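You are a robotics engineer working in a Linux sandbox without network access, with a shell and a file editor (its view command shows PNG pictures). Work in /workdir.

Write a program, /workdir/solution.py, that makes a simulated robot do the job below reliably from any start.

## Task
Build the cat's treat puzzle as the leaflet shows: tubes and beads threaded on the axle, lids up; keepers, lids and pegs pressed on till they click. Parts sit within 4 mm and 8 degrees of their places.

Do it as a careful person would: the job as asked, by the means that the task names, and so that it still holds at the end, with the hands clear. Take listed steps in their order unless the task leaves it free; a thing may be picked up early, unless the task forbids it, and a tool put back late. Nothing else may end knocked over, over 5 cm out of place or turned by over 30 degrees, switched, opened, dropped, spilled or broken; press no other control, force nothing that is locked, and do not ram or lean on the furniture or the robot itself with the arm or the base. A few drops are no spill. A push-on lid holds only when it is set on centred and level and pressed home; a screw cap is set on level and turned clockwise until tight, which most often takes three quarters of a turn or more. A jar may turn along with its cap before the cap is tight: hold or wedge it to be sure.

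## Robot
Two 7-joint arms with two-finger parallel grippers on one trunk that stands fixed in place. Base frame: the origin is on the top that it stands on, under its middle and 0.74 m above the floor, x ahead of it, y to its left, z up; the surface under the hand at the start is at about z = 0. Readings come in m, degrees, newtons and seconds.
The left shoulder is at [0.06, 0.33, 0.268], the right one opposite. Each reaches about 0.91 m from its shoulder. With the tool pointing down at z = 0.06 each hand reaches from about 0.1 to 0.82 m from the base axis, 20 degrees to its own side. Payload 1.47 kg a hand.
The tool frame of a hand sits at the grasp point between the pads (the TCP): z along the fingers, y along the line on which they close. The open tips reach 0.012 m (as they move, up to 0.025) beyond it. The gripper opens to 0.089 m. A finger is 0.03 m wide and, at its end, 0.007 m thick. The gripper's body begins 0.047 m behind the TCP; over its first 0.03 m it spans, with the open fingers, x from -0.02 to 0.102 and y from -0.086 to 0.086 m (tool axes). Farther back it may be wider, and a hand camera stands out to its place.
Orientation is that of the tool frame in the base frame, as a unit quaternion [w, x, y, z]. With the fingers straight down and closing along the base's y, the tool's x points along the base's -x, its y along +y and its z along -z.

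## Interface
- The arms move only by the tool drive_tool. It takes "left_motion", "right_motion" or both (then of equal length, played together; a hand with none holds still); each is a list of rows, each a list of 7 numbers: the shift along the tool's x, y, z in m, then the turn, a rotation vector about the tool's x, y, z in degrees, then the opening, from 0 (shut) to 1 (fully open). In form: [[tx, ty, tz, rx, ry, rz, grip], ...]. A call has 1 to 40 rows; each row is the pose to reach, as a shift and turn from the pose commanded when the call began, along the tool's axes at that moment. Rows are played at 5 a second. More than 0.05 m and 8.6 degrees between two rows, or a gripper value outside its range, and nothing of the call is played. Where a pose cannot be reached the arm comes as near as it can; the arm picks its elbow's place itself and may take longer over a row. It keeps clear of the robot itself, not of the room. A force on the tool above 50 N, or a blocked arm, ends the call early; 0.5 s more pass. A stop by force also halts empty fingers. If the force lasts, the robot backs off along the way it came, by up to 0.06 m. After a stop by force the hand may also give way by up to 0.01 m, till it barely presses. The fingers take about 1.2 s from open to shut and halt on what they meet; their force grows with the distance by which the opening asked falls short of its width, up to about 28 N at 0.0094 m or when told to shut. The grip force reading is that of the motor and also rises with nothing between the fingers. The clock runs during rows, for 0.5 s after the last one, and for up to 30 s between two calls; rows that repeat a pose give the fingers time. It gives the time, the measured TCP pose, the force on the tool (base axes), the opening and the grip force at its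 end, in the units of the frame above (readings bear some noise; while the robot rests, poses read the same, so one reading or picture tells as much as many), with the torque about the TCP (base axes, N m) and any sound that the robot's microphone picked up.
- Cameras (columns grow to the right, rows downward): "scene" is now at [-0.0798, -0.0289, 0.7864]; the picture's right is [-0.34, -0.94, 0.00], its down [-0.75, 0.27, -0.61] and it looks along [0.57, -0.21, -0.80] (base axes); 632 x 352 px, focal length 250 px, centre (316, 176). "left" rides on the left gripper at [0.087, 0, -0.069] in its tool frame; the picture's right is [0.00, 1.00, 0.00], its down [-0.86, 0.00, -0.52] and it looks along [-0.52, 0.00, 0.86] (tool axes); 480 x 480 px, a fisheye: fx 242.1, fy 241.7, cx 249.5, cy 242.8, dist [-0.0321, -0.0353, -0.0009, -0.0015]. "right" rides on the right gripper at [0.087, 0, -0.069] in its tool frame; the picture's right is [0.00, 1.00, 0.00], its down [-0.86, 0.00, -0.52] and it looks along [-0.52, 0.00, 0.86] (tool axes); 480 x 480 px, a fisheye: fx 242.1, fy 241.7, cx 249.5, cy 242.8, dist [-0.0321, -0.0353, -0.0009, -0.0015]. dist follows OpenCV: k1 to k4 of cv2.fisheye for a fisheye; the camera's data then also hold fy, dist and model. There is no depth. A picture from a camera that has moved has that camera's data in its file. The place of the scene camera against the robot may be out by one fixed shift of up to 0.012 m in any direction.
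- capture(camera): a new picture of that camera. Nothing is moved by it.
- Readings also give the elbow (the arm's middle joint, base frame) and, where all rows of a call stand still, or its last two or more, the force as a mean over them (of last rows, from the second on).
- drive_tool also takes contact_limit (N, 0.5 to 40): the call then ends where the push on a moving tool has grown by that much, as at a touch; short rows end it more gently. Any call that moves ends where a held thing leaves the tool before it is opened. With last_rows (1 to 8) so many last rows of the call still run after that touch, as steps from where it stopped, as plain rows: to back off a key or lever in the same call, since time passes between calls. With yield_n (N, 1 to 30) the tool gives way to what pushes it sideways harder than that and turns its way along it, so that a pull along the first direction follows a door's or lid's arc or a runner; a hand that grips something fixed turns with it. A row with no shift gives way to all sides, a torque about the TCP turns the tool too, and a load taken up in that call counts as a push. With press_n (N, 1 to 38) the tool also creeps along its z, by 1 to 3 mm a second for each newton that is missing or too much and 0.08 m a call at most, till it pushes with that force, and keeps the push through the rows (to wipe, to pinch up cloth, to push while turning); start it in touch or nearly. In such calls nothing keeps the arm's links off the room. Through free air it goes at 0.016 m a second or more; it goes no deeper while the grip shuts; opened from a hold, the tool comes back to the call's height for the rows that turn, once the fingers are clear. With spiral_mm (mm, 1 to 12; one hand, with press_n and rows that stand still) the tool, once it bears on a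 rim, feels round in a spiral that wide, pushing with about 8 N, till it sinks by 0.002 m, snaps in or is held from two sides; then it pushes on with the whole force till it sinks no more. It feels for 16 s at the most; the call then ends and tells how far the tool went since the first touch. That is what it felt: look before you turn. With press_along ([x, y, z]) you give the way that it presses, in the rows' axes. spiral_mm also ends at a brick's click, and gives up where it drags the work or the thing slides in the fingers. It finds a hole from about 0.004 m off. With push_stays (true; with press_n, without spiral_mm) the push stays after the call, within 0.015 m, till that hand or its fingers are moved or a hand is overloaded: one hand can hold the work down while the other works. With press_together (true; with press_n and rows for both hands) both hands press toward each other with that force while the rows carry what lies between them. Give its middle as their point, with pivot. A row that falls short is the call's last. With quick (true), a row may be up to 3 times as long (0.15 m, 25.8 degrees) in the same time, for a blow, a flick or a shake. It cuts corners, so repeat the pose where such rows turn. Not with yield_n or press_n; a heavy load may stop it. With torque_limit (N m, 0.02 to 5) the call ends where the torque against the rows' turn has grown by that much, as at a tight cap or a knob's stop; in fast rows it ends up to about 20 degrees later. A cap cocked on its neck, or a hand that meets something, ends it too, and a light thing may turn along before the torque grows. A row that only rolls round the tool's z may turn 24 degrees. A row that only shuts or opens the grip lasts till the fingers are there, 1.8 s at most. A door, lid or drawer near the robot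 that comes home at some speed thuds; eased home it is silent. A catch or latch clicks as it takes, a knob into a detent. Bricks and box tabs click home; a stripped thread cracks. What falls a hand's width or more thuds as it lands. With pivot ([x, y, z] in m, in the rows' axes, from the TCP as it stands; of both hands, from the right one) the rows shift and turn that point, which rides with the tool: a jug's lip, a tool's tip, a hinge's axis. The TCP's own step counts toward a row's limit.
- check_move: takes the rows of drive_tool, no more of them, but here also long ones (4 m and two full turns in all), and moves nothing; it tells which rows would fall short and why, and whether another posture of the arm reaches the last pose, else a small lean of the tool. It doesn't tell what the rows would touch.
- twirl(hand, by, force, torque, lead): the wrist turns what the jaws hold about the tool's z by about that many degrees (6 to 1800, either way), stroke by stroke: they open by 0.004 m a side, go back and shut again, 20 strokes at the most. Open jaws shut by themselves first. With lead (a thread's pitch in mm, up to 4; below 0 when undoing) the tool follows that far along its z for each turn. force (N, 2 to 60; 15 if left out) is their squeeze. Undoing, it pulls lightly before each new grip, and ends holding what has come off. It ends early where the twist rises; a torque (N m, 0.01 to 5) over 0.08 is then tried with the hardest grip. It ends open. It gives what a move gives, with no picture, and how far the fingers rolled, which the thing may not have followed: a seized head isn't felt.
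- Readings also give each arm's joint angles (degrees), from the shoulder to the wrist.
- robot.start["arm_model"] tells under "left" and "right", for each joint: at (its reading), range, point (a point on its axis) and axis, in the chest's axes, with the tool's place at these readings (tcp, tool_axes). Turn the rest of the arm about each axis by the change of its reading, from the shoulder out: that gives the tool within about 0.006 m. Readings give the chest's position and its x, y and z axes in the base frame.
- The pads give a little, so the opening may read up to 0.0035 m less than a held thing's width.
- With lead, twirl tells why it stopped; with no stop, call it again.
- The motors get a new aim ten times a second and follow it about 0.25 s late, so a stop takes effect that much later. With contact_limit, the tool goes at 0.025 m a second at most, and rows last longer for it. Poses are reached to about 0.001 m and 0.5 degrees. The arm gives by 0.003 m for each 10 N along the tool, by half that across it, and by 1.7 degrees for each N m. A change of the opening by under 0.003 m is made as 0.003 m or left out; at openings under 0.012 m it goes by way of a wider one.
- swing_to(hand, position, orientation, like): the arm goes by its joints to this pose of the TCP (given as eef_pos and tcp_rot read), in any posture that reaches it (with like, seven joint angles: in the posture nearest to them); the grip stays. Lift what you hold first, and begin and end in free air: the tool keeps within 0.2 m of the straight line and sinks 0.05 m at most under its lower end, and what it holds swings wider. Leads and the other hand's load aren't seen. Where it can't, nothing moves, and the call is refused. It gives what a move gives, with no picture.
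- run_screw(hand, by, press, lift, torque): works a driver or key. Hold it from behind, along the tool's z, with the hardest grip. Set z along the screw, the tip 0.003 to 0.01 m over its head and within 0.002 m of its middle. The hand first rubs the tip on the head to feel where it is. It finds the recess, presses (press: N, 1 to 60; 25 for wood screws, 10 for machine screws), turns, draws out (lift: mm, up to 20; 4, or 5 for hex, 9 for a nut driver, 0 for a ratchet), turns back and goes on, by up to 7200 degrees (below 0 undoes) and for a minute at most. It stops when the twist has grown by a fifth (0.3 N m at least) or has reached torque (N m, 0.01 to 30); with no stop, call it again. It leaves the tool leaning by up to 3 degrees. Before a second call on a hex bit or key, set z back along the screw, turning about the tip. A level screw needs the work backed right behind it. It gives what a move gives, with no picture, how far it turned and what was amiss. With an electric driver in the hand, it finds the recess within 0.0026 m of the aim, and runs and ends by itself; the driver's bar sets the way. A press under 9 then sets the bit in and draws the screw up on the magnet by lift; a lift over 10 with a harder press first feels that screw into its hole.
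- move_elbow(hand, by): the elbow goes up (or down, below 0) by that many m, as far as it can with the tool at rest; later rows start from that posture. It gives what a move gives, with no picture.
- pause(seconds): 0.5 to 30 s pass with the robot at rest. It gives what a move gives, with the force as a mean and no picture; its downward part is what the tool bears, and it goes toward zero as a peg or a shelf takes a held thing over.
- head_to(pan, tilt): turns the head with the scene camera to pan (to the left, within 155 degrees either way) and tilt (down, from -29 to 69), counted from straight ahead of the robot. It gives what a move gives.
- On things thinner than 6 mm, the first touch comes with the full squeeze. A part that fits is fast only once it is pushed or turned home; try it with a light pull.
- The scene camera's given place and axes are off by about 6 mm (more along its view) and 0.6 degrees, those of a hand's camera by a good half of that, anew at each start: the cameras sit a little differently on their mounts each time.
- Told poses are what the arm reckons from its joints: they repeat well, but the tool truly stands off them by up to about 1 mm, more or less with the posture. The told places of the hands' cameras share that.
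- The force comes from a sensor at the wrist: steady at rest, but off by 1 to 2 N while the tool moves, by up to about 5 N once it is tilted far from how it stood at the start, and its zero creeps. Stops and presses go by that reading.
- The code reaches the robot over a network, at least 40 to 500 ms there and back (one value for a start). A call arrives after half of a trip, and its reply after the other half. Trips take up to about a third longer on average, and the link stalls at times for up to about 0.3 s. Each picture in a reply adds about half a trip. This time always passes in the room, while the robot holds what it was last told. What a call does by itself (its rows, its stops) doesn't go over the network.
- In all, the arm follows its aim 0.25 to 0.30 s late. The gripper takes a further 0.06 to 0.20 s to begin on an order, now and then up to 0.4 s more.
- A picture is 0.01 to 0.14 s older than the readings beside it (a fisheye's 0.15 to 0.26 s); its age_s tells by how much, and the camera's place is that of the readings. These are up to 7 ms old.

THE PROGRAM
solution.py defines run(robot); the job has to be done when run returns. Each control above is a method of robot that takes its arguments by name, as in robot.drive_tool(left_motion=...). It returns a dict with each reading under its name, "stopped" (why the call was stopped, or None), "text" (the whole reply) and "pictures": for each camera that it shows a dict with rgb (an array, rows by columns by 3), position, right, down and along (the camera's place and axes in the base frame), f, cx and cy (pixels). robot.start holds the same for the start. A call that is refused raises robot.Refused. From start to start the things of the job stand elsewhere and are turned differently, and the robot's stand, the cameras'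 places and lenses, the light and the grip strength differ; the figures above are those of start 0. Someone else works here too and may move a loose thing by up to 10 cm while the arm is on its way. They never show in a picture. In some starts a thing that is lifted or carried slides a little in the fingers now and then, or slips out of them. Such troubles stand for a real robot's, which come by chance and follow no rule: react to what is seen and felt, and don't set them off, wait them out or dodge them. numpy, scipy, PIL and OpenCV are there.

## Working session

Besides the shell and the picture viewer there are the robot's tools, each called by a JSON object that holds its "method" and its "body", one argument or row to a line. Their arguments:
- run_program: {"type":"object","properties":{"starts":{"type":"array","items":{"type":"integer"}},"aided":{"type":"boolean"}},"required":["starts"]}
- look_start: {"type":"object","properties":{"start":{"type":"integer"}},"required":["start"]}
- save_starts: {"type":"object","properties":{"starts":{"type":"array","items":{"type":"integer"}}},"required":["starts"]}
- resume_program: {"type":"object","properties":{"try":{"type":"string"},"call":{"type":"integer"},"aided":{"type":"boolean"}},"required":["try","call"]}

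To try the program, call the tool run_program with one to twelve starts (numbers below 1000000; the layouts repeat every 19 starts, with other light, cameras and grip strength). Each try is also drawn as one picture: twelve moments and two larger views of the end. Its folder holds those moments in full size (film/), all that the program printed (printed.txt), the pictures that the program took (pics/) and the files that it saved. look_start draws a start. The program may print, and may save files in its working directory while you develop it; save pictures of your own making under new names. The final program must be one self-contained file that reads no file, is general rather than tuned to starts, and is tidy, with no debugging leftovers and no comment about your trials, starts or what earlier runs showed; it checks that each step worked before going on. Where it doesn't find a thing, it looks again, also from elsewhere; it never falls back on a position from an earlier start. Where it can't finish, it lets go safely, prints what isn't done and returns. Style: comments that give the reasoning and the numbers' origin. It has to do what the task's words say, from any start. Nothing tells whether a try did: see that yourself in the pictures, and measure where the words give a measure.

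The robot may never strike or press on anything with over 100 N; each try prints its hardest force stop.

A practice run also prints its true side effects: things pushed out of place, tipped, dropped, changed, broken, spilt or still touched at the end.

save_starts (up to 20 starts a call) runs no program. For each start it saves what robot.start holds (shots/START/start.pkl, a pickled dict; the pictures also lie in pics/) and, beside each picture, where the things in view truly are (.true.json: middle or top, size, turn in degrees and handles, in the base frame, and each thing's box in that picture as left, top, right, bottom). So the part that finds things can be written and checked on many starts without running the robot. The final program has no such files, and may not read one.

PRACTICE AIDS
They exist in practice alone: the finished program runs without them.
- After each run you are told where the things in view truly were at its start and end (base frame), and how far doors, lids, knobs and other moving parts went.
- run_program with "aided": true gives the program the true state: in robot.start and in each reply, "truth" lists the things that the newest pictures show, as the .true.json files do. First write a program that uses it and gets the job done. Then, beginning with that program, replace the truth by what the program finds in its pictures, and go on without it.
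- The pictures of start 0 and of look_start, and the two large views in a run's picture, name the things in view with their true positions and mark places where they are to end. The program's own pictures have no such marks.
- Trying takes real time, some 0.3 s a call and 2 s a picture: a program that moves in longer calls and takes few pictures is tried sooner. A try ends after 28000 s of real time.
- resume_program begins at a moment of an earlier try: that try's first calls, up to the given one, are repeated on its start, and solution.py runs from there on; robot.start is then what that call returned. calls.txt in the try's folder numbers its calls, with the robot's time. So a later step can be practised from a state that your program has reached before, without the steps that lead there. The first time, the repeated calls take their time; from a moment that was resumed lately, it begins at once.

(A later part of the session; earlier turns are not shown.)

```bash
cd /workdir/dev; cat parts.py motion.py
```

```text
# ---------------------------------------------------------------- the kit
# Sizes in mm, as measured on the parts. A part's origin is the middle of its foot, z up; the fingers close along y.

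TOP, MAT, PLATE_TOP = 0.0, 0.008, 0.015
WOOD, TEAL = tint(26, 20, 0.15, 0.3), tint(175, 22, 0.12, 0.28)


class Part:
    """A kind of part. It looks the same when turned by period degrees (0: by any angle). The fingers hold it
    width wide, with the TCP at pinch (or as low as their tips allow) and the hand at one of the pitches."""

    def __init__(self, name, solids, patches, width=0, pinch=(0, 0, 0), pitches=(0, -15, -30), period=180):
        self.name, self.solids, self.patches, self.period = name, solids, patches, period
        self.width, self.pinch, self.pitches = width * MM, np.array(pinch) * MM, pitches
        skin = np.vstack([solid.skin for solid in solids])
        self.skin = skin[np.unique((skin / 0.004).round(), axis=0, return_index=True)[1]]
        self.height = skin[:, 2].max()

    def find(self, views, around, radius, count):
        """Standing parts of this kind in pictures from two sides: poses and matches, the best first."""
        yaws = range(0, self.period or 1, 15)
        found = []
        for guess in search(self.patches[0], views, around, radius, [standing(MAT * Z, yaw) for yaw in yaws], count):
            tries = [refine(self.patches, views, standing(guess.p, guess.yaw + by), (4, 4, 5, 0, 0, 20 if self.period else 0))
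                     for by in range(0, self.period or 1, 20)]
            pose = max(tries, key=lambda fitted: fitted[1])[0]
            found.append(refine(self.patches, views, standing([*pose.p[:2], self.ground(views, pose)], pose.yaw),
                                (3, 3, 0, 0, 0, 20 if self.period else 0), reaches=(4, 2)))
        return sorted(found, key=lambda fitted: -fitted[1])

    def ground(self, views, pose):
        """The height of what lies under it, told by the colour close around it."""
        a = np.radians(np.arange(0, 360, 10))
        ring = np.c_[np.cos(a), np.sin(a), 0 * a] * (np.linalg.norm((self.skin @ pose.R.T)[:, :2], axis=1).max() + 0.005)
        colours = []
        for view in views:
            hidden = [solid.blocks(pose.inverse() * view.eye.p, ring @ pose.R) for solid in self.solids]
            colours += list(view.sample(view.project(ring + (*pose.p[:2], MAT)))[~np.any(hidden, 0)])
        return TOP if WOOD(np.array(colours)).mean() > 0.7 else PLATE_TOP if TEAL(np.array(colours)).mean() > 0.5 else MAT

    def check(self, view, pose):
        """A standing part's pose and match in a picture from close by."""
        return refine(self.patches, [view], pose, (4, 4, 0, 0, 0, 4 if self.period else 0), reaches=(9, 4, 2))

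    def floor(self, pose):
        """The height of what it stands on."""
        return (pose * self.skin)[:, 2].min()


class Rod(Part):
    """The axle. Its origin is its middle, which its cradles hold 15 mm above the mat."""

    def find(self, views, around, radius, count):
        found = []
        for z in (MAT + 0.015, MAT + 0.005, TOP + 0.005):
            pose, _ = trace(views, [*around[:2], z], radius, np.arange(-90, 90, 2.0), 0.003)
            found.append(trace(views, pose.p, 0.015, pose.yaw + np.arange(-2, 2.1, 0.4), 0.001))
        return sorted(found, key=lambda fitted: -fitted[1])

    def check(self, view, pose):
        return trace([view], pose.p, 0.012, pose.yaw + np.arange(-2, 2.1, 0.25), 0.0007)

    def floor(self, pose):
        return min(pose.p[2] - 0.005, MAT)


def disc(axis, at, radius):
    return lathe([(0, radius), (0.1, radius)], axis, at)


def plain(name, solids, colour, **grip):
    return Part(name, solids, [Patch(solids, colour)], **grip)


def tube(name, colour):
    """x runs along the hubs."""
    solids = [lathe([(0, 18.5), (3, 19.7), (88, 19.8)]), lathe([(-28, 8.8), (28, 8.8)], 0, HUB / MM)]
    return plain(name + " tube", solids, colour, width=40, pinch=(0, 0, 56))


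HUB = np.array([0, 0, 65.3]) * MM
PLATE = slab(120, 70, [(0, 30), (13.6, 30), (15, 28.6)])
BASE = Part("base", [PLATE] + [box((x - 12, x + 12), (26, 74), (15, 41)) for x in (-115.5, 115.5)],
            [Patch([PLATE], TEAL, lit=13.5)])
POST = box((-20, 20), (-8, 8), (0, 128))
UPRIGHT = Part("upright", [POST], [Patch([POST], whiteness, lit=8)], width=16, pinch=(0, 0, 100))
KEEPER = plain("keeper", [box((-11.3, 11.3), (-23.3, 23.3), (0, 14.5))], tint(224, 20, 0.32, 0.48), width=47)
LID = Part("lid", [lathe([(0, 23), (13, 23)])],
           [Patch([lathe([(11.8, 23), (13, 23)])], whiteness),
            Patch([disc(2, (x, 0, 13), 4.6) for x in (-8.7, 8.7)], darkness)], width=46)
PEG = plain("peg", [lathe([(0, 9.85), (12, 10.45), (30, 9.5), (44, 6.4)])], tint(49, 13, 0.42, 0.58), width=21, period=0)
BEAD = plain("bead", [lathe([(0, 9.2), (19, 9.2)])], tint(1, 12, 0.28, 0.44),
             width=18.4, pinch=(-7, 0, 0), pitches=(-45,), period=0)
CUP = plain("cup", [lathe([(0, 21.2), (6, 21.2)]), lathe([(6, 21.2), (34.5, 28)])], pinkness,
            width=55.5, pinch=(0, 0, 31), period=0)
ORANGE = tube("orange", tint(25, 13, 0.2, 0.85))
GREEN = tube("green", tint(95, 28, 0.28, 0.44))
PURPLE = tube("purple", tint(284, 25, 0.1, 0.35))
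STEEL = lathe([(-117.5, 5), (117.5, 5)], 0)
AXLE = Rod("axle", [STEEL], [Patch([STEEL], greyness)], width=10, pinch=(-117.5, 0, 0), pitches=(-30,))


# ---------------------------------------------------------------- the hands

FULL_OPENING = 0.0887
DOWN = np.diag([1.0, -1.0, -1.0])
# The hand camera's place and line of sight in the tool's frame; pitched by OVERHEAD it looks straight down.
CAMERA, SIGHT, OVERHEAD = np.array([0.087, 0, -0.069]), unit(np.array([-0.52, 0, 0.855])), -31


class Mishap(Exception):
    """Something went wrong that another attempt may put right."""


def tool(p, yaw, pitch=0.0):
    """A hand pointing down, its camera side towards yaw; pitch leans the fingers away from the camera."""
    return Pose(p, turn(Z, yaw) @ turn(Y, pitch) @ DOWN)


def looking(at, distance, yaw, pitch=OVERHEAD):
    R = tool(at, yaw, pitch).R
    return Pose(at - R @ (SIGHT * distance + CAMERA), R)


def heading(pose):
    """The yaw of tool(), read from the line on which the fingers close."""
    return np.degrees(np.arctan2(pose.R[0, 1], -pose.R[1, 1]))


def fingertips(opening):
    """The fingers' four end corners. They swing on links 55 mm long: 12 mm beyond the TCP when open, 24 when shut."""
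    reach = np.sqrt(0.055 ** 2 - (opening / 2 - 0.0089) ** 2) - 0.030
    return np.array([(x, y * opening / 2, reach) for x in (-0.015, 0.015) for y in (-1, 1)])


def hand_shape(opening):
    """Body, fingers and knuckles in the tool's frame, a little larger than they look from the camera."""
    inner, end = opening / 2 / MM + 1.2, fingertips(opening)[0, 2] / MM
    solids = [box((-25, 35), (-70, 70), (-75, -49))]
    for side in (-1, 1):
        solids.append(Solid([(x, side * (inner + y), end + z) for x in (-17, 17)
                             for y, z in ((0, 1), (7, 1), (12, -20), (15, -45), (0, -60))]))
        solids.append(Solid([(x, side * y, z) for x in (-19, 19)
                             for y, z in ((inner, end - 36), (inner + 18, end - 36), (inner + 42, -50), (5, -55))]))
    return solids


CAMERA_AND_WRIST = [box((35, 102), (-30, 30), (-110, -47)), box((-30, 35), (-55, 55), (-110, -75)),
                    lathe([(-240, 48), (-110, 48)])]


class Hand:
    def __init__(self, robot, side, rest):
        self.robot, self.side, self.rest = robot, side, rest
        self.model = robot.start["arm_model"][side]
        self.chest = np.array(robot.start["chest position"])
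        self.shoulder = self.chest + self.model["point"][1]
        self.mount = np.zeros(6)
        self.load, self.in_hand = None, None
        self.read(robot.start)
        self.opening = min(self.width, FULL_OPENING)
        self.aim = self.pose

    def read(self, reply):
        w, *xyz = reply[self.side + "_tcp_rot"]
        self.pose = Pose(reply[self.side + "_eef_pos"], Rotation.from_quat([*xyz, w]).as_matrix())
        self.force = np.array(reply[self.side + "_wrist_force"])
        self.width = reply[self.side + "_gripper_width"]
        self.elbow = np.array(reply[self.side + "_elbow"])
        self.reply = reply
        if self.load:
            self.load.pose = self.pose * self.in_hand
            # The pads give by up to 3.5 mm, so only a narrower reading means that the part is gone.
            if self.width < self.load.part.width - 0.006 or "left the tool" in (reply["stopped"] or ""):
                lost, self.load = self.load, None
                lost.known = False
                raise Mishap(f"the {lost.part.name} slipped out of the fingers")
        return reply

    def picture(self):
        view = View(self.robot.capture(camera=self.side)["pictures"][self.side], self.mount)
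        view.screens.append((hand_shape(self.width), self.pose, ()))
        return view

    def kinematics(self, joints):
        """The tool's pose, and each joint's point and axis, at these joint angles."""
        chain, points, axes = Pose(self.chest), [], []
        for point, axis, by in zip(self.model["point"], self.model["axis"], joints - self.model["at"]):
            points.append(chain * point)
            axes.append(chain.R @ axis)
            spin = turn(unit(np.array(axis)), by)
            chain = chain * Pose(point - spin @ point, spin)
        hand = Pose(self.model["tcp"], nearest_rotation(np.array(self.model["tool_axes"]).T))
        return chain * hand, np.array(points), np.array(axes)

    def elbow_up(self, goal):
        """Joint angles for goal with the elbow high (third joint straight), and how far they miss it."""
        joints = np.array([0.0, 10, 0, 90, 0, 80, 0])
        low, high = np.array(self.model["range"]).T
        moving = [0, 1, 3, 4, 5, 6]
        for _ in range(60):
            pose, points, axes = self.kinematics(joints)
            miss = np.r_[goal.p - pose.p, 0.3 * Rotation.from_matrix(goal.R @ pose.R.T).as_rotvec()]
            if np.linalg.norm(miss) < 1e-4:
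                break
            rates = np.r_[np.cross(axes, pose.p - points).T, 0.3 * axes.T][:, moving]
            step = np.linalg.solve(rates.T @ rates + 2e-4 * np.eye(6), rates.T @ miss)
            joints[moving] += np.degrees(step) * min(1, 0.3 / abs(step).max())
            joints = np.clip(joints, low, high)
        return joints, np.linalg.norm(miss)

    def reaches(self, goal):
        """With 15 mm to spare, and short of the ends of the elbow's and the wrist's ranges."""
        joints, miss = self.elbow_up(goal.shifted(0.015 * unit((goal.p - self.shoulder) * (1, 1, 0))))
        return miss < 5e-4 and joints[3] < 170 and abs(joints[6]) < 160

    def nearest(self, pose):
        """pose, drawn towards the middle of the arm's range until it is in reach."""
        for _ in range(20):
            if self.reaches(pose):
                break
            pose = pose.shifted(0.02 * unit((self.shoulder + 0.4 * X - pose.p) * (1, 1, 0)))
        return pose

    def bearing(self, pose):
        """The heading, counted so that it never jumps within the wrist's range."""
        x, y, _ = pose.p - self.shoulder
        arm = np.degrees(np.arctan2(y, x))
        return arm + wrap(heading(pose) - arm)

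    def path(self, start, goal, step):
        """Poses on a straight line. The hand turns about the vertical, which keeps a load upright. Where its pitch
        changes anyway, it rolls about itself instead, which keeps the wrist from swinging out of reach."""
        by = self.bearing(goal) - self.bearing(start)
        lean = Rotation.from_matrix(goal.R @ start.R.T @ turn(Z, -by)).as_rotvec(degrees=True)
        if np.linalg.norm(lean) < 10:
            def turned(k):
                return turn(Z, by * (k - 1)) @ turn(lean, k) @ turn(Z, by) @ start.R
        else:
            lean = Rotation.from_matrix(goal.R @ turn(Z, by) @ start.R.T).as_rotvec(degrees=True)

            def turned(k):
                return turn(lean, k) @ start.R @ turn(Z, -by * k)
        swept = Rotation.from_matrix([turned(k + 0.01) @ turned(k).T for k in (0, 0.5, 1)]).magnitude().max() / 0.01
        count = int(max(1, np.ceil(np.linalg.norm(goal.p - start.p) / step), np.ceil(np.degrees(swept) / 8)))
        return [Pose(start.p + (goal.p - start.p) * k, turned(k)) for k in np.arange(1, count + 1) / count]

    def drive(self, poses, **options):
        rows = [self.aim.inverse() * pose for pose in poses]
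        rows = [[*row.p, *Rotation.from_matrix(row.R).as_rotvec(degrees=True), self.opening / FULL_OPENING] for row in rows]
        self.aim = poses[-1]
        return self.read(self.robot.drive_tool(**{self.side + "_motion": np.array(rows).tolist()}, **options))

    def move(self, *goals, step=None):
        """Through free air. Each goal is held for a row, so that the lagging arm doesn't cut the corner."""
        step = step or (0.03 if self.load else 0.045)
        poses = [self.pose]
        for goal in goals:
            poses += self.path(poses[-1], goal, step) + [goal]
        self.aim = self.pose
        for first in range(1, len(poses), 40):
            if self.drive(poses[first:first + 40])["stopped"]:
                raise Mishap(f"the {self.side} arm was stopped on its way")
        if np.linalg.norm(self.pose.p - goals[-1].p) > 0.006:
            raise Mishap(f"the {self.side} arm fell short")

    def touch(self, goal, step=0.003):
        """Slowly towards goal. Returns how far short of it the hand met something."""
        self.aim = self.pose
        way = unit(goal.p - self.pose.p)
        self.drive(self.path(self.pose, goal, max(step, np.linalg.norm(goal.p - self.pose.p) / 38)) + [goal], contact_limit=4)
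        self.aim = self.pose
        return (goal.p - self.pose.p) @ way

    def steer(self, aim):
        """A step in touch with something, where the arm stays behind its aim. The last rows give a mean force."""
        return self.drive(self.path(self.aim, aim, 0.004) + [aim] * 2)

    def grip(self, opening):
        self.opening = opening
        self.drive([self.aim] * 2)

    def swing(self, goal):
        x, y, z, w = Rotation.from_matrix(goal.R).as_quat()
        self.read(self.robot.swing_to(hand=self.side, position=goal.p.tolist(), orientation=[w, x, y, z],
                                      like=self.elbow_up(goal)[0].tolist()))
        self.aim = self.pose

    def raise_elbow(self):
        """Left to itself the elbow sinks sideways, which makes the arm soft and brings it near the easel."""
        sunk = self.kinematics(self.elbow_up(self.pose)[0])[1][3, 2] - self.elbow[2]
        if sunk > 0.02:
            self.read(self.robot.move_elbow(hand=self.side, by=float(sunk)))
```

```bash
cd /workdir/dev; sed -n 1,330p job.py
```

```text
# ---------------------------------------------------------------- the job

# Places on the base (mm), by the leaflet. The base's x runs along the axle, from the orange tube to the purple one.
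SOCKET, AXLE_HEIGHT, TUBE_PITCH = np.array([115.5, 50, 15]) * MM, 0.125, 0.076
STUDS = np.array([(-120, -68, 15), (-72, -36, 15), (-24, -68, 15), (24, -36, 15)]) * MM
RING = np.array([100, -52, 15]) * MM
TRAIN = [(PURPLE, 1), (BEAD, 0.5), (GREEN, 0), (BEAD, -0.5), (ORANGE, -1)]
# Where the hands search: the middle of the top, and its right and left thirds with the parts that lie there.
MIDDLE = np.array([0.53, -0.2, PLATE_TOP])
RIGHT_SIDE, RIGHT_KIT = np.array([0.54, -0.56, MAT]), [UPRIGHT] * 2 + [KEEPER] * 2 + [PEG] * 4 + [BEAD] * 2 + [CUP]
LEFT_SIDE, LEFT_KIT = np.array([0.55, 0.13, MAT]), [AXLE, PURPLE, GREEN, ORANGE] + [LID] * 3
# Bare wood that both hands reach, between the left mat and the robot.
BARE = np.array([0.29, 0.18, TOP])
# Distance, yaw and pitch of the views of the base from which each camera's mount is worked out.
CALIBRATION = {"right": [(0.28, 0, -25), (0.25, 90, -15), (0.2, 45, 15), (0.25, -80, -15), (0.18, 0, -20)],
               "left": [(0.28, 0, -20), (0.28, 80, 0), (0.2, 20, -10), (0.27, -100, -31), (0.25, -50, -35)]}
# Offsets in steps for feeling round an opening that was missed: the aim itself, then two rings.
FEEL = np.array([(0, 0)] + [(r * np.cos(a), r * np.sin(a)) for r in (1, 2) for a in np.arange(6 * r) * np.pi / (3 * r)])
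ALONG_X = turn(Y, 90)


class Unfinished(Exception):
    """A step failed at every attempt."""


class Thing:
    """One of the kit's parts. seat is its place on the base once it is there."""

    def __init__(self, part, pose):
        self.part, self.pose, self.known, self.seat = part, pose, False, None
        self.taken_from = None


class Job:
    def __init__(self, robot):
        self.left = Hand(robot, "left", tool((0.42, 0.36, 0.28), 0))
        self.right = Hand(robot, "right", tool((0.48, -0.52, 0.28), 0))
        self.base = Thing(BASE, Pose(MIDDLE))
        self.kit = [Thing(part, Pose(RIGHT_SIDE)) for part in RIGHT_KIT] + [Thing(part, Pose(LEFT_SIDE)) for part in LEFT_KIT]
        self.threaded = []
        self.bench, self.easel_end = None, 0.06
        self.axle = self.loose(AXLE)[0]

    def loose(self, part):
        return [thing for thing in self.kit if thing.part is part and not thing.seat and thing not in self.threaded]

    def placed(self, part):
        return [thing for thing in self.kit if thing.part is part and thing.seat]

    # ------------------------------------------------------------ getting about

    def clutter(self, *without):
        """Points on the known things, and on the leaflet's easel and the basin that stand before the robot."""
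        easel = [(0.36 - 0.46 * z, y, z) for y in np.arange(self.easel_end, -0.5, -0.02) for z in np.arange(0, 0.29, 0.02)]
        basin = [(0.36, y, 0.1) for y in np.arange(-0.76, -0.44, 0.02)]
        return np.vstack([thing.pose * thing.part.skin for thing in [self.base] + self.kit
                          if thing.known and thing not in without] + [easel, basin])

    def workable(self, p):
        return 0.34 < p[0] < 0.82 or 0.18 < p[0] < 0.82 and p[1] > self.easel_end + 0.03

    @staticmethod
    def clearance(solids, poses, points):
        near = [pose.inverse() * points[np.linalg.norm(points - pose.p, axis=1) < 0.28] for pose in poses]
        near = np.vstack(near + [[(1, 1, 1)]])
        return min(solid.distance(near).min() for solid in solids)

    def travel(self, hand, goal, riders=()):
        """Up, across and down. A load stays as low as the things on the way allow, so that it can't fall far."""
        other = self.left if hand is self.right else self.right
        if not other.load and goal is not hand.rest and np.linalg.norm(other.pose.p - other.rest.p) > 0.02:
            self.travel(other, other.rest)
        points = self.clutter(hand.load, *riders)
        shape = hand_shape(max(hand.width, hand.opening)) + CAMERA_AND_WRIST
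        cargo = [(thing.part, hand.pose.inverse() * thing.pose) for thing in (hand.load, *riders) if thing]

        def free(way):
            # Cradles and holders on the mats are under 25 mm high. An empty hand keeps above the tallest part.
            lowest = min([(pose * held * part.skin)[:, 2].min() for pose in way for part, held in cargo] or [way[0].p[2] - 0.15])
            return (lowest > 0.03 and self.clearance(shape, way, points) > 0.015
                    and all(self.clearance(part.solids, [pose * held for pose in way], points) > 0.015 for part, held in cargo)
                    and all(hand.reaches(pose) for pose in way[3::4]))

        def routes():
            for z in np.arange(max(hand.pose.p[2], goal.p[2]), 0.33, 0.012):
                start, end = (hand.nearest(Pose([*pose.p[:2], z], pose.R)) for pose in (hand.pose, goal))
                way = hand.path(start, end, 0.02)
                if len(way) < 2 or free([start] + way):
                    yield start, end
                for aside in (0.05, 0.1, 0.15) if cargo and len(way) > 10 else ():
                    via = way[len(way) // 2].shifted(aside * X)
                    if free([start] + hand.path(start, via, 0.02) + hand.path(via, end, 0.02)):
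                        yield start, via, end
            yield [hand.nearest(Pose([*pose.p[:2], 0.33], pose.R)) for pose in (hand.pose, goal)]
        hand.move(*next(routes()), goal)
        for thing, (_, held) in zip(riders, cargo[1:]):
            thing.pose = hand.pose * held
        hand.raise_elbow()

    def look(self, hand, pose=None):
        if pose:
            self.travel(hand, pose)
        view = hand.picture()
        view.screens += [(thing.part.solids, thing.pose, thing.part.patches) for thing in self.kit
                         if thing.known and np.linalg.norm((thing.pose.p - view.eye.p)[:2]) < 0.25]
        return view

    def overlook(self, hand, at, distance):
        at = np.array([max(at[0], 0.4 if at[1] < self.easel_end + 0.08 else 0.28), at[1], at[2]])
        x, y, _ = at - hand.shoulder
        return self.look(hand, hand.nearest(looking(at, distance, np.degrees(np.arctan2(y, x)))))

    # ------------------------------------------------------------ finding things

    def seek_base(self, views):
        """Its outline can't tell which way round it stands; its sockets are on the side of the robot."""
        shapes = [standing((0, 0, TOP), yaw) for yaw in range(0, 180, 6)]
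        fits = [refine(BASE.patches, views, guess, (20, 20, 0, 0, 0, 8), reaches=(12, 5, 2))
                for guess in search(BASE.patches[0], views, self.base.pose.p, 0.2, shapes, 2)]
        pose, match = max(fits, key=lambda fitted: fitted[1], default=(None, 0))
        if match < 0.4:
            raise Mishap("the base is not to be seen")
        self.put_base(pose)

    def put_base(self, pose):
        self.base.pose, self.base.known = standing([*pose.p[:2], TOP], pose.yaw), True
        for thing in self.kit:
            if thing.seat:
                thing.pose = self.base.pose * thing.seat

    def check_base(self, hand, view):
        """Bring the base's place up to date. Returns how far it has moved."""
        before = self.base.pose
        pose, match = refine(BASE.patches, [view], before, (5, 5, 0, 0, 0, 3))
        if match > 0.55:
            self.put_base(pose)
        else:
            self.seek_base([self.overlook(hand, before.p, 0.36)])
            return np.inf
        return np.linalg.norm(self.base.pose * SOCKET - before * SOCKET)

    def calibrate(self, hand):
        """The camera sits some 4 mm and 0.4 degrees off its told place; only the true one makes all views agree."""
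        self.seek_base([self.overlook(hand, self.base.pose.p, 0.34)])
        at = self.base.pose.p + PLATE_TOP * Z + (0.05 * Y if hand is self.left else 0)
        views = [self.look(hand, hand.nearest(looking(at, *sight))) for sight in CALIBRATION[hand.side]]

        def arrange(u):
            hand.mount[:] = u[:6] * np.repeat([0.004, 0.007], 3)
            pose = self.base.pose.nudged(np.r_[u[6:9] * (0.01, 0.01, 0.001), 0, 0, u[9] * 0.05])
            return [(BASE.patches[0], view, pose) for view in views]
        u, _ = fit(arrange, 10, (12, 6, 3, 2))
        pose = arrange(u)[0][2]
        if min(refine(BASE.patches, [view], pose, (0.1, 0, 0, 0, 0, 0), reaches=(2,))[1] for view in views) < 0.5:
            hand.mount[:] = 0
            raise Mishap("the views of the base don't agree")
        self.put_base(pose)

    def survey(self, hand, around, things):
        """Find the things in pairs of views from above, and from other sides as long as one is missing."""
        for way, distance in ((Y, 0.33), (X, 0.33), (X + Y, 0.3), (X - Y, 0.38)):
            missing = [thing for thing in things if not thing.known]
            if not missing:
                return
            views = [self.overlook(hand, around + side * 0.06 * way, distance) for side in (-1, 1)]
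            for part in dict.fromkeys(thing.part for thing in missing):
                kind = [thing for thing in self.kit if thing.part is part]
                wanted = [thing for thing in missing if thing.part is part]
                for pose, match in part.find(views, around, 0.22, len(kind) + 3):
                    if wanted and match > 0.7 and self.workable(pose.p) and not any(
                            thing.known and np.linalg.norm((thing.pose.p - pose.p)[:2]) < 0.016 for thing in kind):
                        wanted[0].pose, wanted[0].known = pose, True
                        wanted.pop(0)
        missing = [thing.part.name for thing in things if not thing.known]
        if missing:
            raise Mishap("not found: " + ", ".join(missing))

    def lay_out_bench(self):
        """The line on which the axle is threaded: its tip at the bench's origin, the rest along x. It runs aslant,
        so that the right wrist stays in front of the easel, and leaves room for the last tube at the top's left edge."""
        view = self.overlook(self.left, BARE, 0.36)
        steps, lanes = np.arange(0, 0.3, 0.002), np.arange(-0.04, 0.041, 0.01)

        def bare(way):
            places = BARE + steps[:, None] * way + lanes[:, None, None] * np.cross(Z, way)
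            return np.median(steps[np.argmax(WOOD(view.sample(view.project(places))) < 0.5, axis=1)])
        left, right, ahead = bare(Y), bare(-Y), bare(X)
        if left + right < 0.33 or ahead < 0.05:
            raise Mishap("no room to thread the axle")
        self.bench = standing(BARE + (min(ahead - 0.085, 0.05), left - 0.19, 0), 100)
        self.easel_end = BARE[1] - right + 0.01

    # ------------------------------------------------------------ taking and leaving

    def grasp(self, hand, thing, towards, pitches, leeway):
        """The hand's pose and opening for taking thing: in reach, clear of the rest, its heading near towards."""
        part = thing.part
        yaws = thing.pose.yaw + np.arange(0, 360, part.period) if part.period else towards + np.arange(0, 360, 15)
        yaws = yaws[abs(wrap(yaws - towards)) <= leeway]
        options = sorted((abs(wrap(yaw - towards)) + 4 * abs(pitch - pitches[0]), yaw, pitch) for yaw in yaws for pitch in pitches)
        points, best = self.clutter(thing), None
        for _, yaw, pitch in options:
            pose = tool(standing(thing.pose.p, yaw) * part.pinch, yaw, pitch)
            pose.p[2] += max(0, part.floor(thing.pose) + 0.0015 - (pose * fingertips(part.width))[:, 2].min())
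            if hand.reaches(pose) and hand.reaches(pose.shifted(0.12 * Z)):
                for opening in part.width + np.array([0.018, 0.009]):
                    room = self.clearance(hand_shape(opening) + CAMERA_AND_WRIST,
                                          [pose.shifted(z * Z) for z in (0, 0.02, 0.04, 0.06)], points)
                    if room > 0.003:
                        return pose, opening
                    if not best or room > best[0]:
                        best = room, pose, opening
        return best and best[1:]

    def approach(self, hand, thing, towards, pitches=None, leeway=180):
        """Hover over thing and look, until it is seen where the hand is about to take it. Returns the grasp."""
        part = thing.part
        for _ in range(4):
            if not thing.known:
                self.survey(hand, np.r_[thing.pose.p[:2], MAT], [thing])
            plan = self.grasp(hand, thing, towards, pitches or part.pitches, leeway)
            if not plan:
                return None
            pose, hand.opening = plan
            top = thing.pose.p[2] + part.height
            view = self.look(hand, pose.shifted((top + 0.03 - (pose * fingertips(part.width))[:, 2].min()) * Z))
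            seen, match = part.check(view, thing.pose)
            moved = np.linalg.norm(seen.p - thing.pose.p)
            thing.known = match > 0.55
            if thing.known:
                thing.pose = seen
                if moved < 0.008:
                    return self.grasp(hand, thing, heading(pose), pitches or part.pitches, leeway)[0], view
        raise Mishap(f"the {part.name} is not where it seemed to be")

    def close_on(self, hand, thing, pose):
        part = thing.part
        hand.move(pose.shifted((hand.pose.p[2] - pose.p[2] - 0.015) * Z))
        if hand.touch(pose, step=0.005) > 0.003:
            raise Mishap(f"the fingers met something on the way down to the {part.name}")
        opening = hand.opening
        hand.grip(0)
        if abs(hand.width - part.width) > 0.004:
            hand.grip(opening)
            raise Mishap(f"the fingers didn't close on the {part.name}")
        # The fingers centre the part between them and square up its flat sides.
        yaw = heading(hand.pose)
        if part in (LID, ORANGE, GREEN, PURPLE):
            yaw += wrap(thing.pose.yaw - yaw, 180)
        held = hand.pose.inverse() * standing(thing.pose.p, yaw)
        hand.load, hand.in_hand = thing, Pose(held.p * (1, 0, 1), held.R)
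        thing.taken_from = hand.pose * hand.in_hand

    def take(self, hand, thing, towards, pitches=None, leeway=180):
        """Pick thing up. What the right hand can't reach, the left one brings to the bench first."""
        plan = self.approach(hand, thing, towards, pitches, leeway)
        if not plan and hand is self.right and not self.left.load:
            self.bring(self.left, thing, self.free_spot(thing))
            plan = self.approach(hand, thing, towards, pitches, leeway)
        if not plan:
            raise Mishap(f"the {thing.part.name} is out of reach")
        self.close_on(hand, thing, plan[0])

    def check_load(self, hand, view):
        """A load may slide down or tip in the fingers; see how it sits now."""
        load = hand.load
        frame = standing(hand.pose.p, heading(hand.pose))
        fits = [refine(load.part.patches, [view], load.pose.shifted(-drop * Z), (0.5, 0.7, 4, 0, 1, 0), frame)
                for drop in np.arange(0, 0.035, 0.005)]
        pose, match = max(fits, key=lambda fitted: fitted[1])
        if match > 0.6 and (match > fits[0][1] + 0.1 or np.linalg.norm(fits[0][0].p - load.pose.p) > 0.002):
            load.pose, hand.in_hand = pose, hand.pose.inverse() * pose

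    def holding(self, hand, pose):
        """The hand's pose that puts its load at pose."""
        return pose * hand.in_hand.inverse()

    def let_go(self, hand, spare=0.018):
        thing, hand.load = hand.load, None
        hand.grip(thing.part.width + spare)
        above = thing.pose * thing.part.skin
        rise = above[:, 2].max() + 0.03 - (hand.pose * fingertips(thing.part.width))[:, 2].min()
        hand.move(hand.pose.shifted(rise * Z), step=0.02)

    def set_down(self, hand, pose):
        goal = self.holding(hand, pose)
        self.travel(hand, goal.shifted(0.04 * Z))
        hand.touch(goal.shifted(-0.004 * Z))
        hand.load.pose = Pose([*hand.load.pose.p[:2], pose.p[2]], pose.R)
        self.let_go(hand)

    def free_spot(self, thing):
        points = self.clutter(thing)
        spots = [self.bench * (x, y, 0) for x in (0.06, 0.09, 0.03, 0.12, 0, -0.03) for y in (0, 0.03)]
        room = [min(np.linalg.norm((points - spot)[:, :2], axis=1).min(), 0.06) for spot in spots]
        return Pose(spots[np.argmax(room)], self.bench.R)

    def bring(self, hand, thing, pose, pitches=None):
        self.take(hand, thing, pose.yaw, pitches)
        self.set_down(hand, pose)

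    # ------------------------------------------------------------ fitting parts to the base

    def carry_over(self, seat, gap, riders=()):
        """Bring the right hand's load to gap above its seat, wherever the base is by then. Returns the hand's goal."""
        hand = self.right
        for _ in range(4):
            self.travel(hand, self.holding(hand, self.base.pose * seat).shifted((gap + 0.03) * Z), riders)
            view = self.look(hand)
            self.check_load(hand, view)
            if self.check_base(hand, view) < 0.005:
                return self.holding(hand, self.base.pose * seat)
        raise Mishap("the base's place stays in doubt")

    def lower(self, goal, gap, snug):
        """Lower the load into a seat whose rim is gap higher; it is in once it gets within snug of goal."""
        hand = self.right
        for offset in FEEL[:7]:
            aim = goal.shifted(np.r_[offset * 0.002, 0])
            # The arm overshoots by half a millimetre the way it goes, so the last two stages go the same way.
            hand.move(aim.shifted((gap + 0.012) * Z), step=0.01)
            hand.move(aim.shifted((gap + 0.004) * Z), step=0.004)
            if hand.touch(aim.shifted(-0.002 * Z), step=0.002) < snug + 0.002:
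                return
        raise Mishap(f"the {hand.load.part.name} doesn't go in")

    def press(self, force, depth):
        """Push down until a click, at most with this force and this far. Returns whether it clicked."""
```

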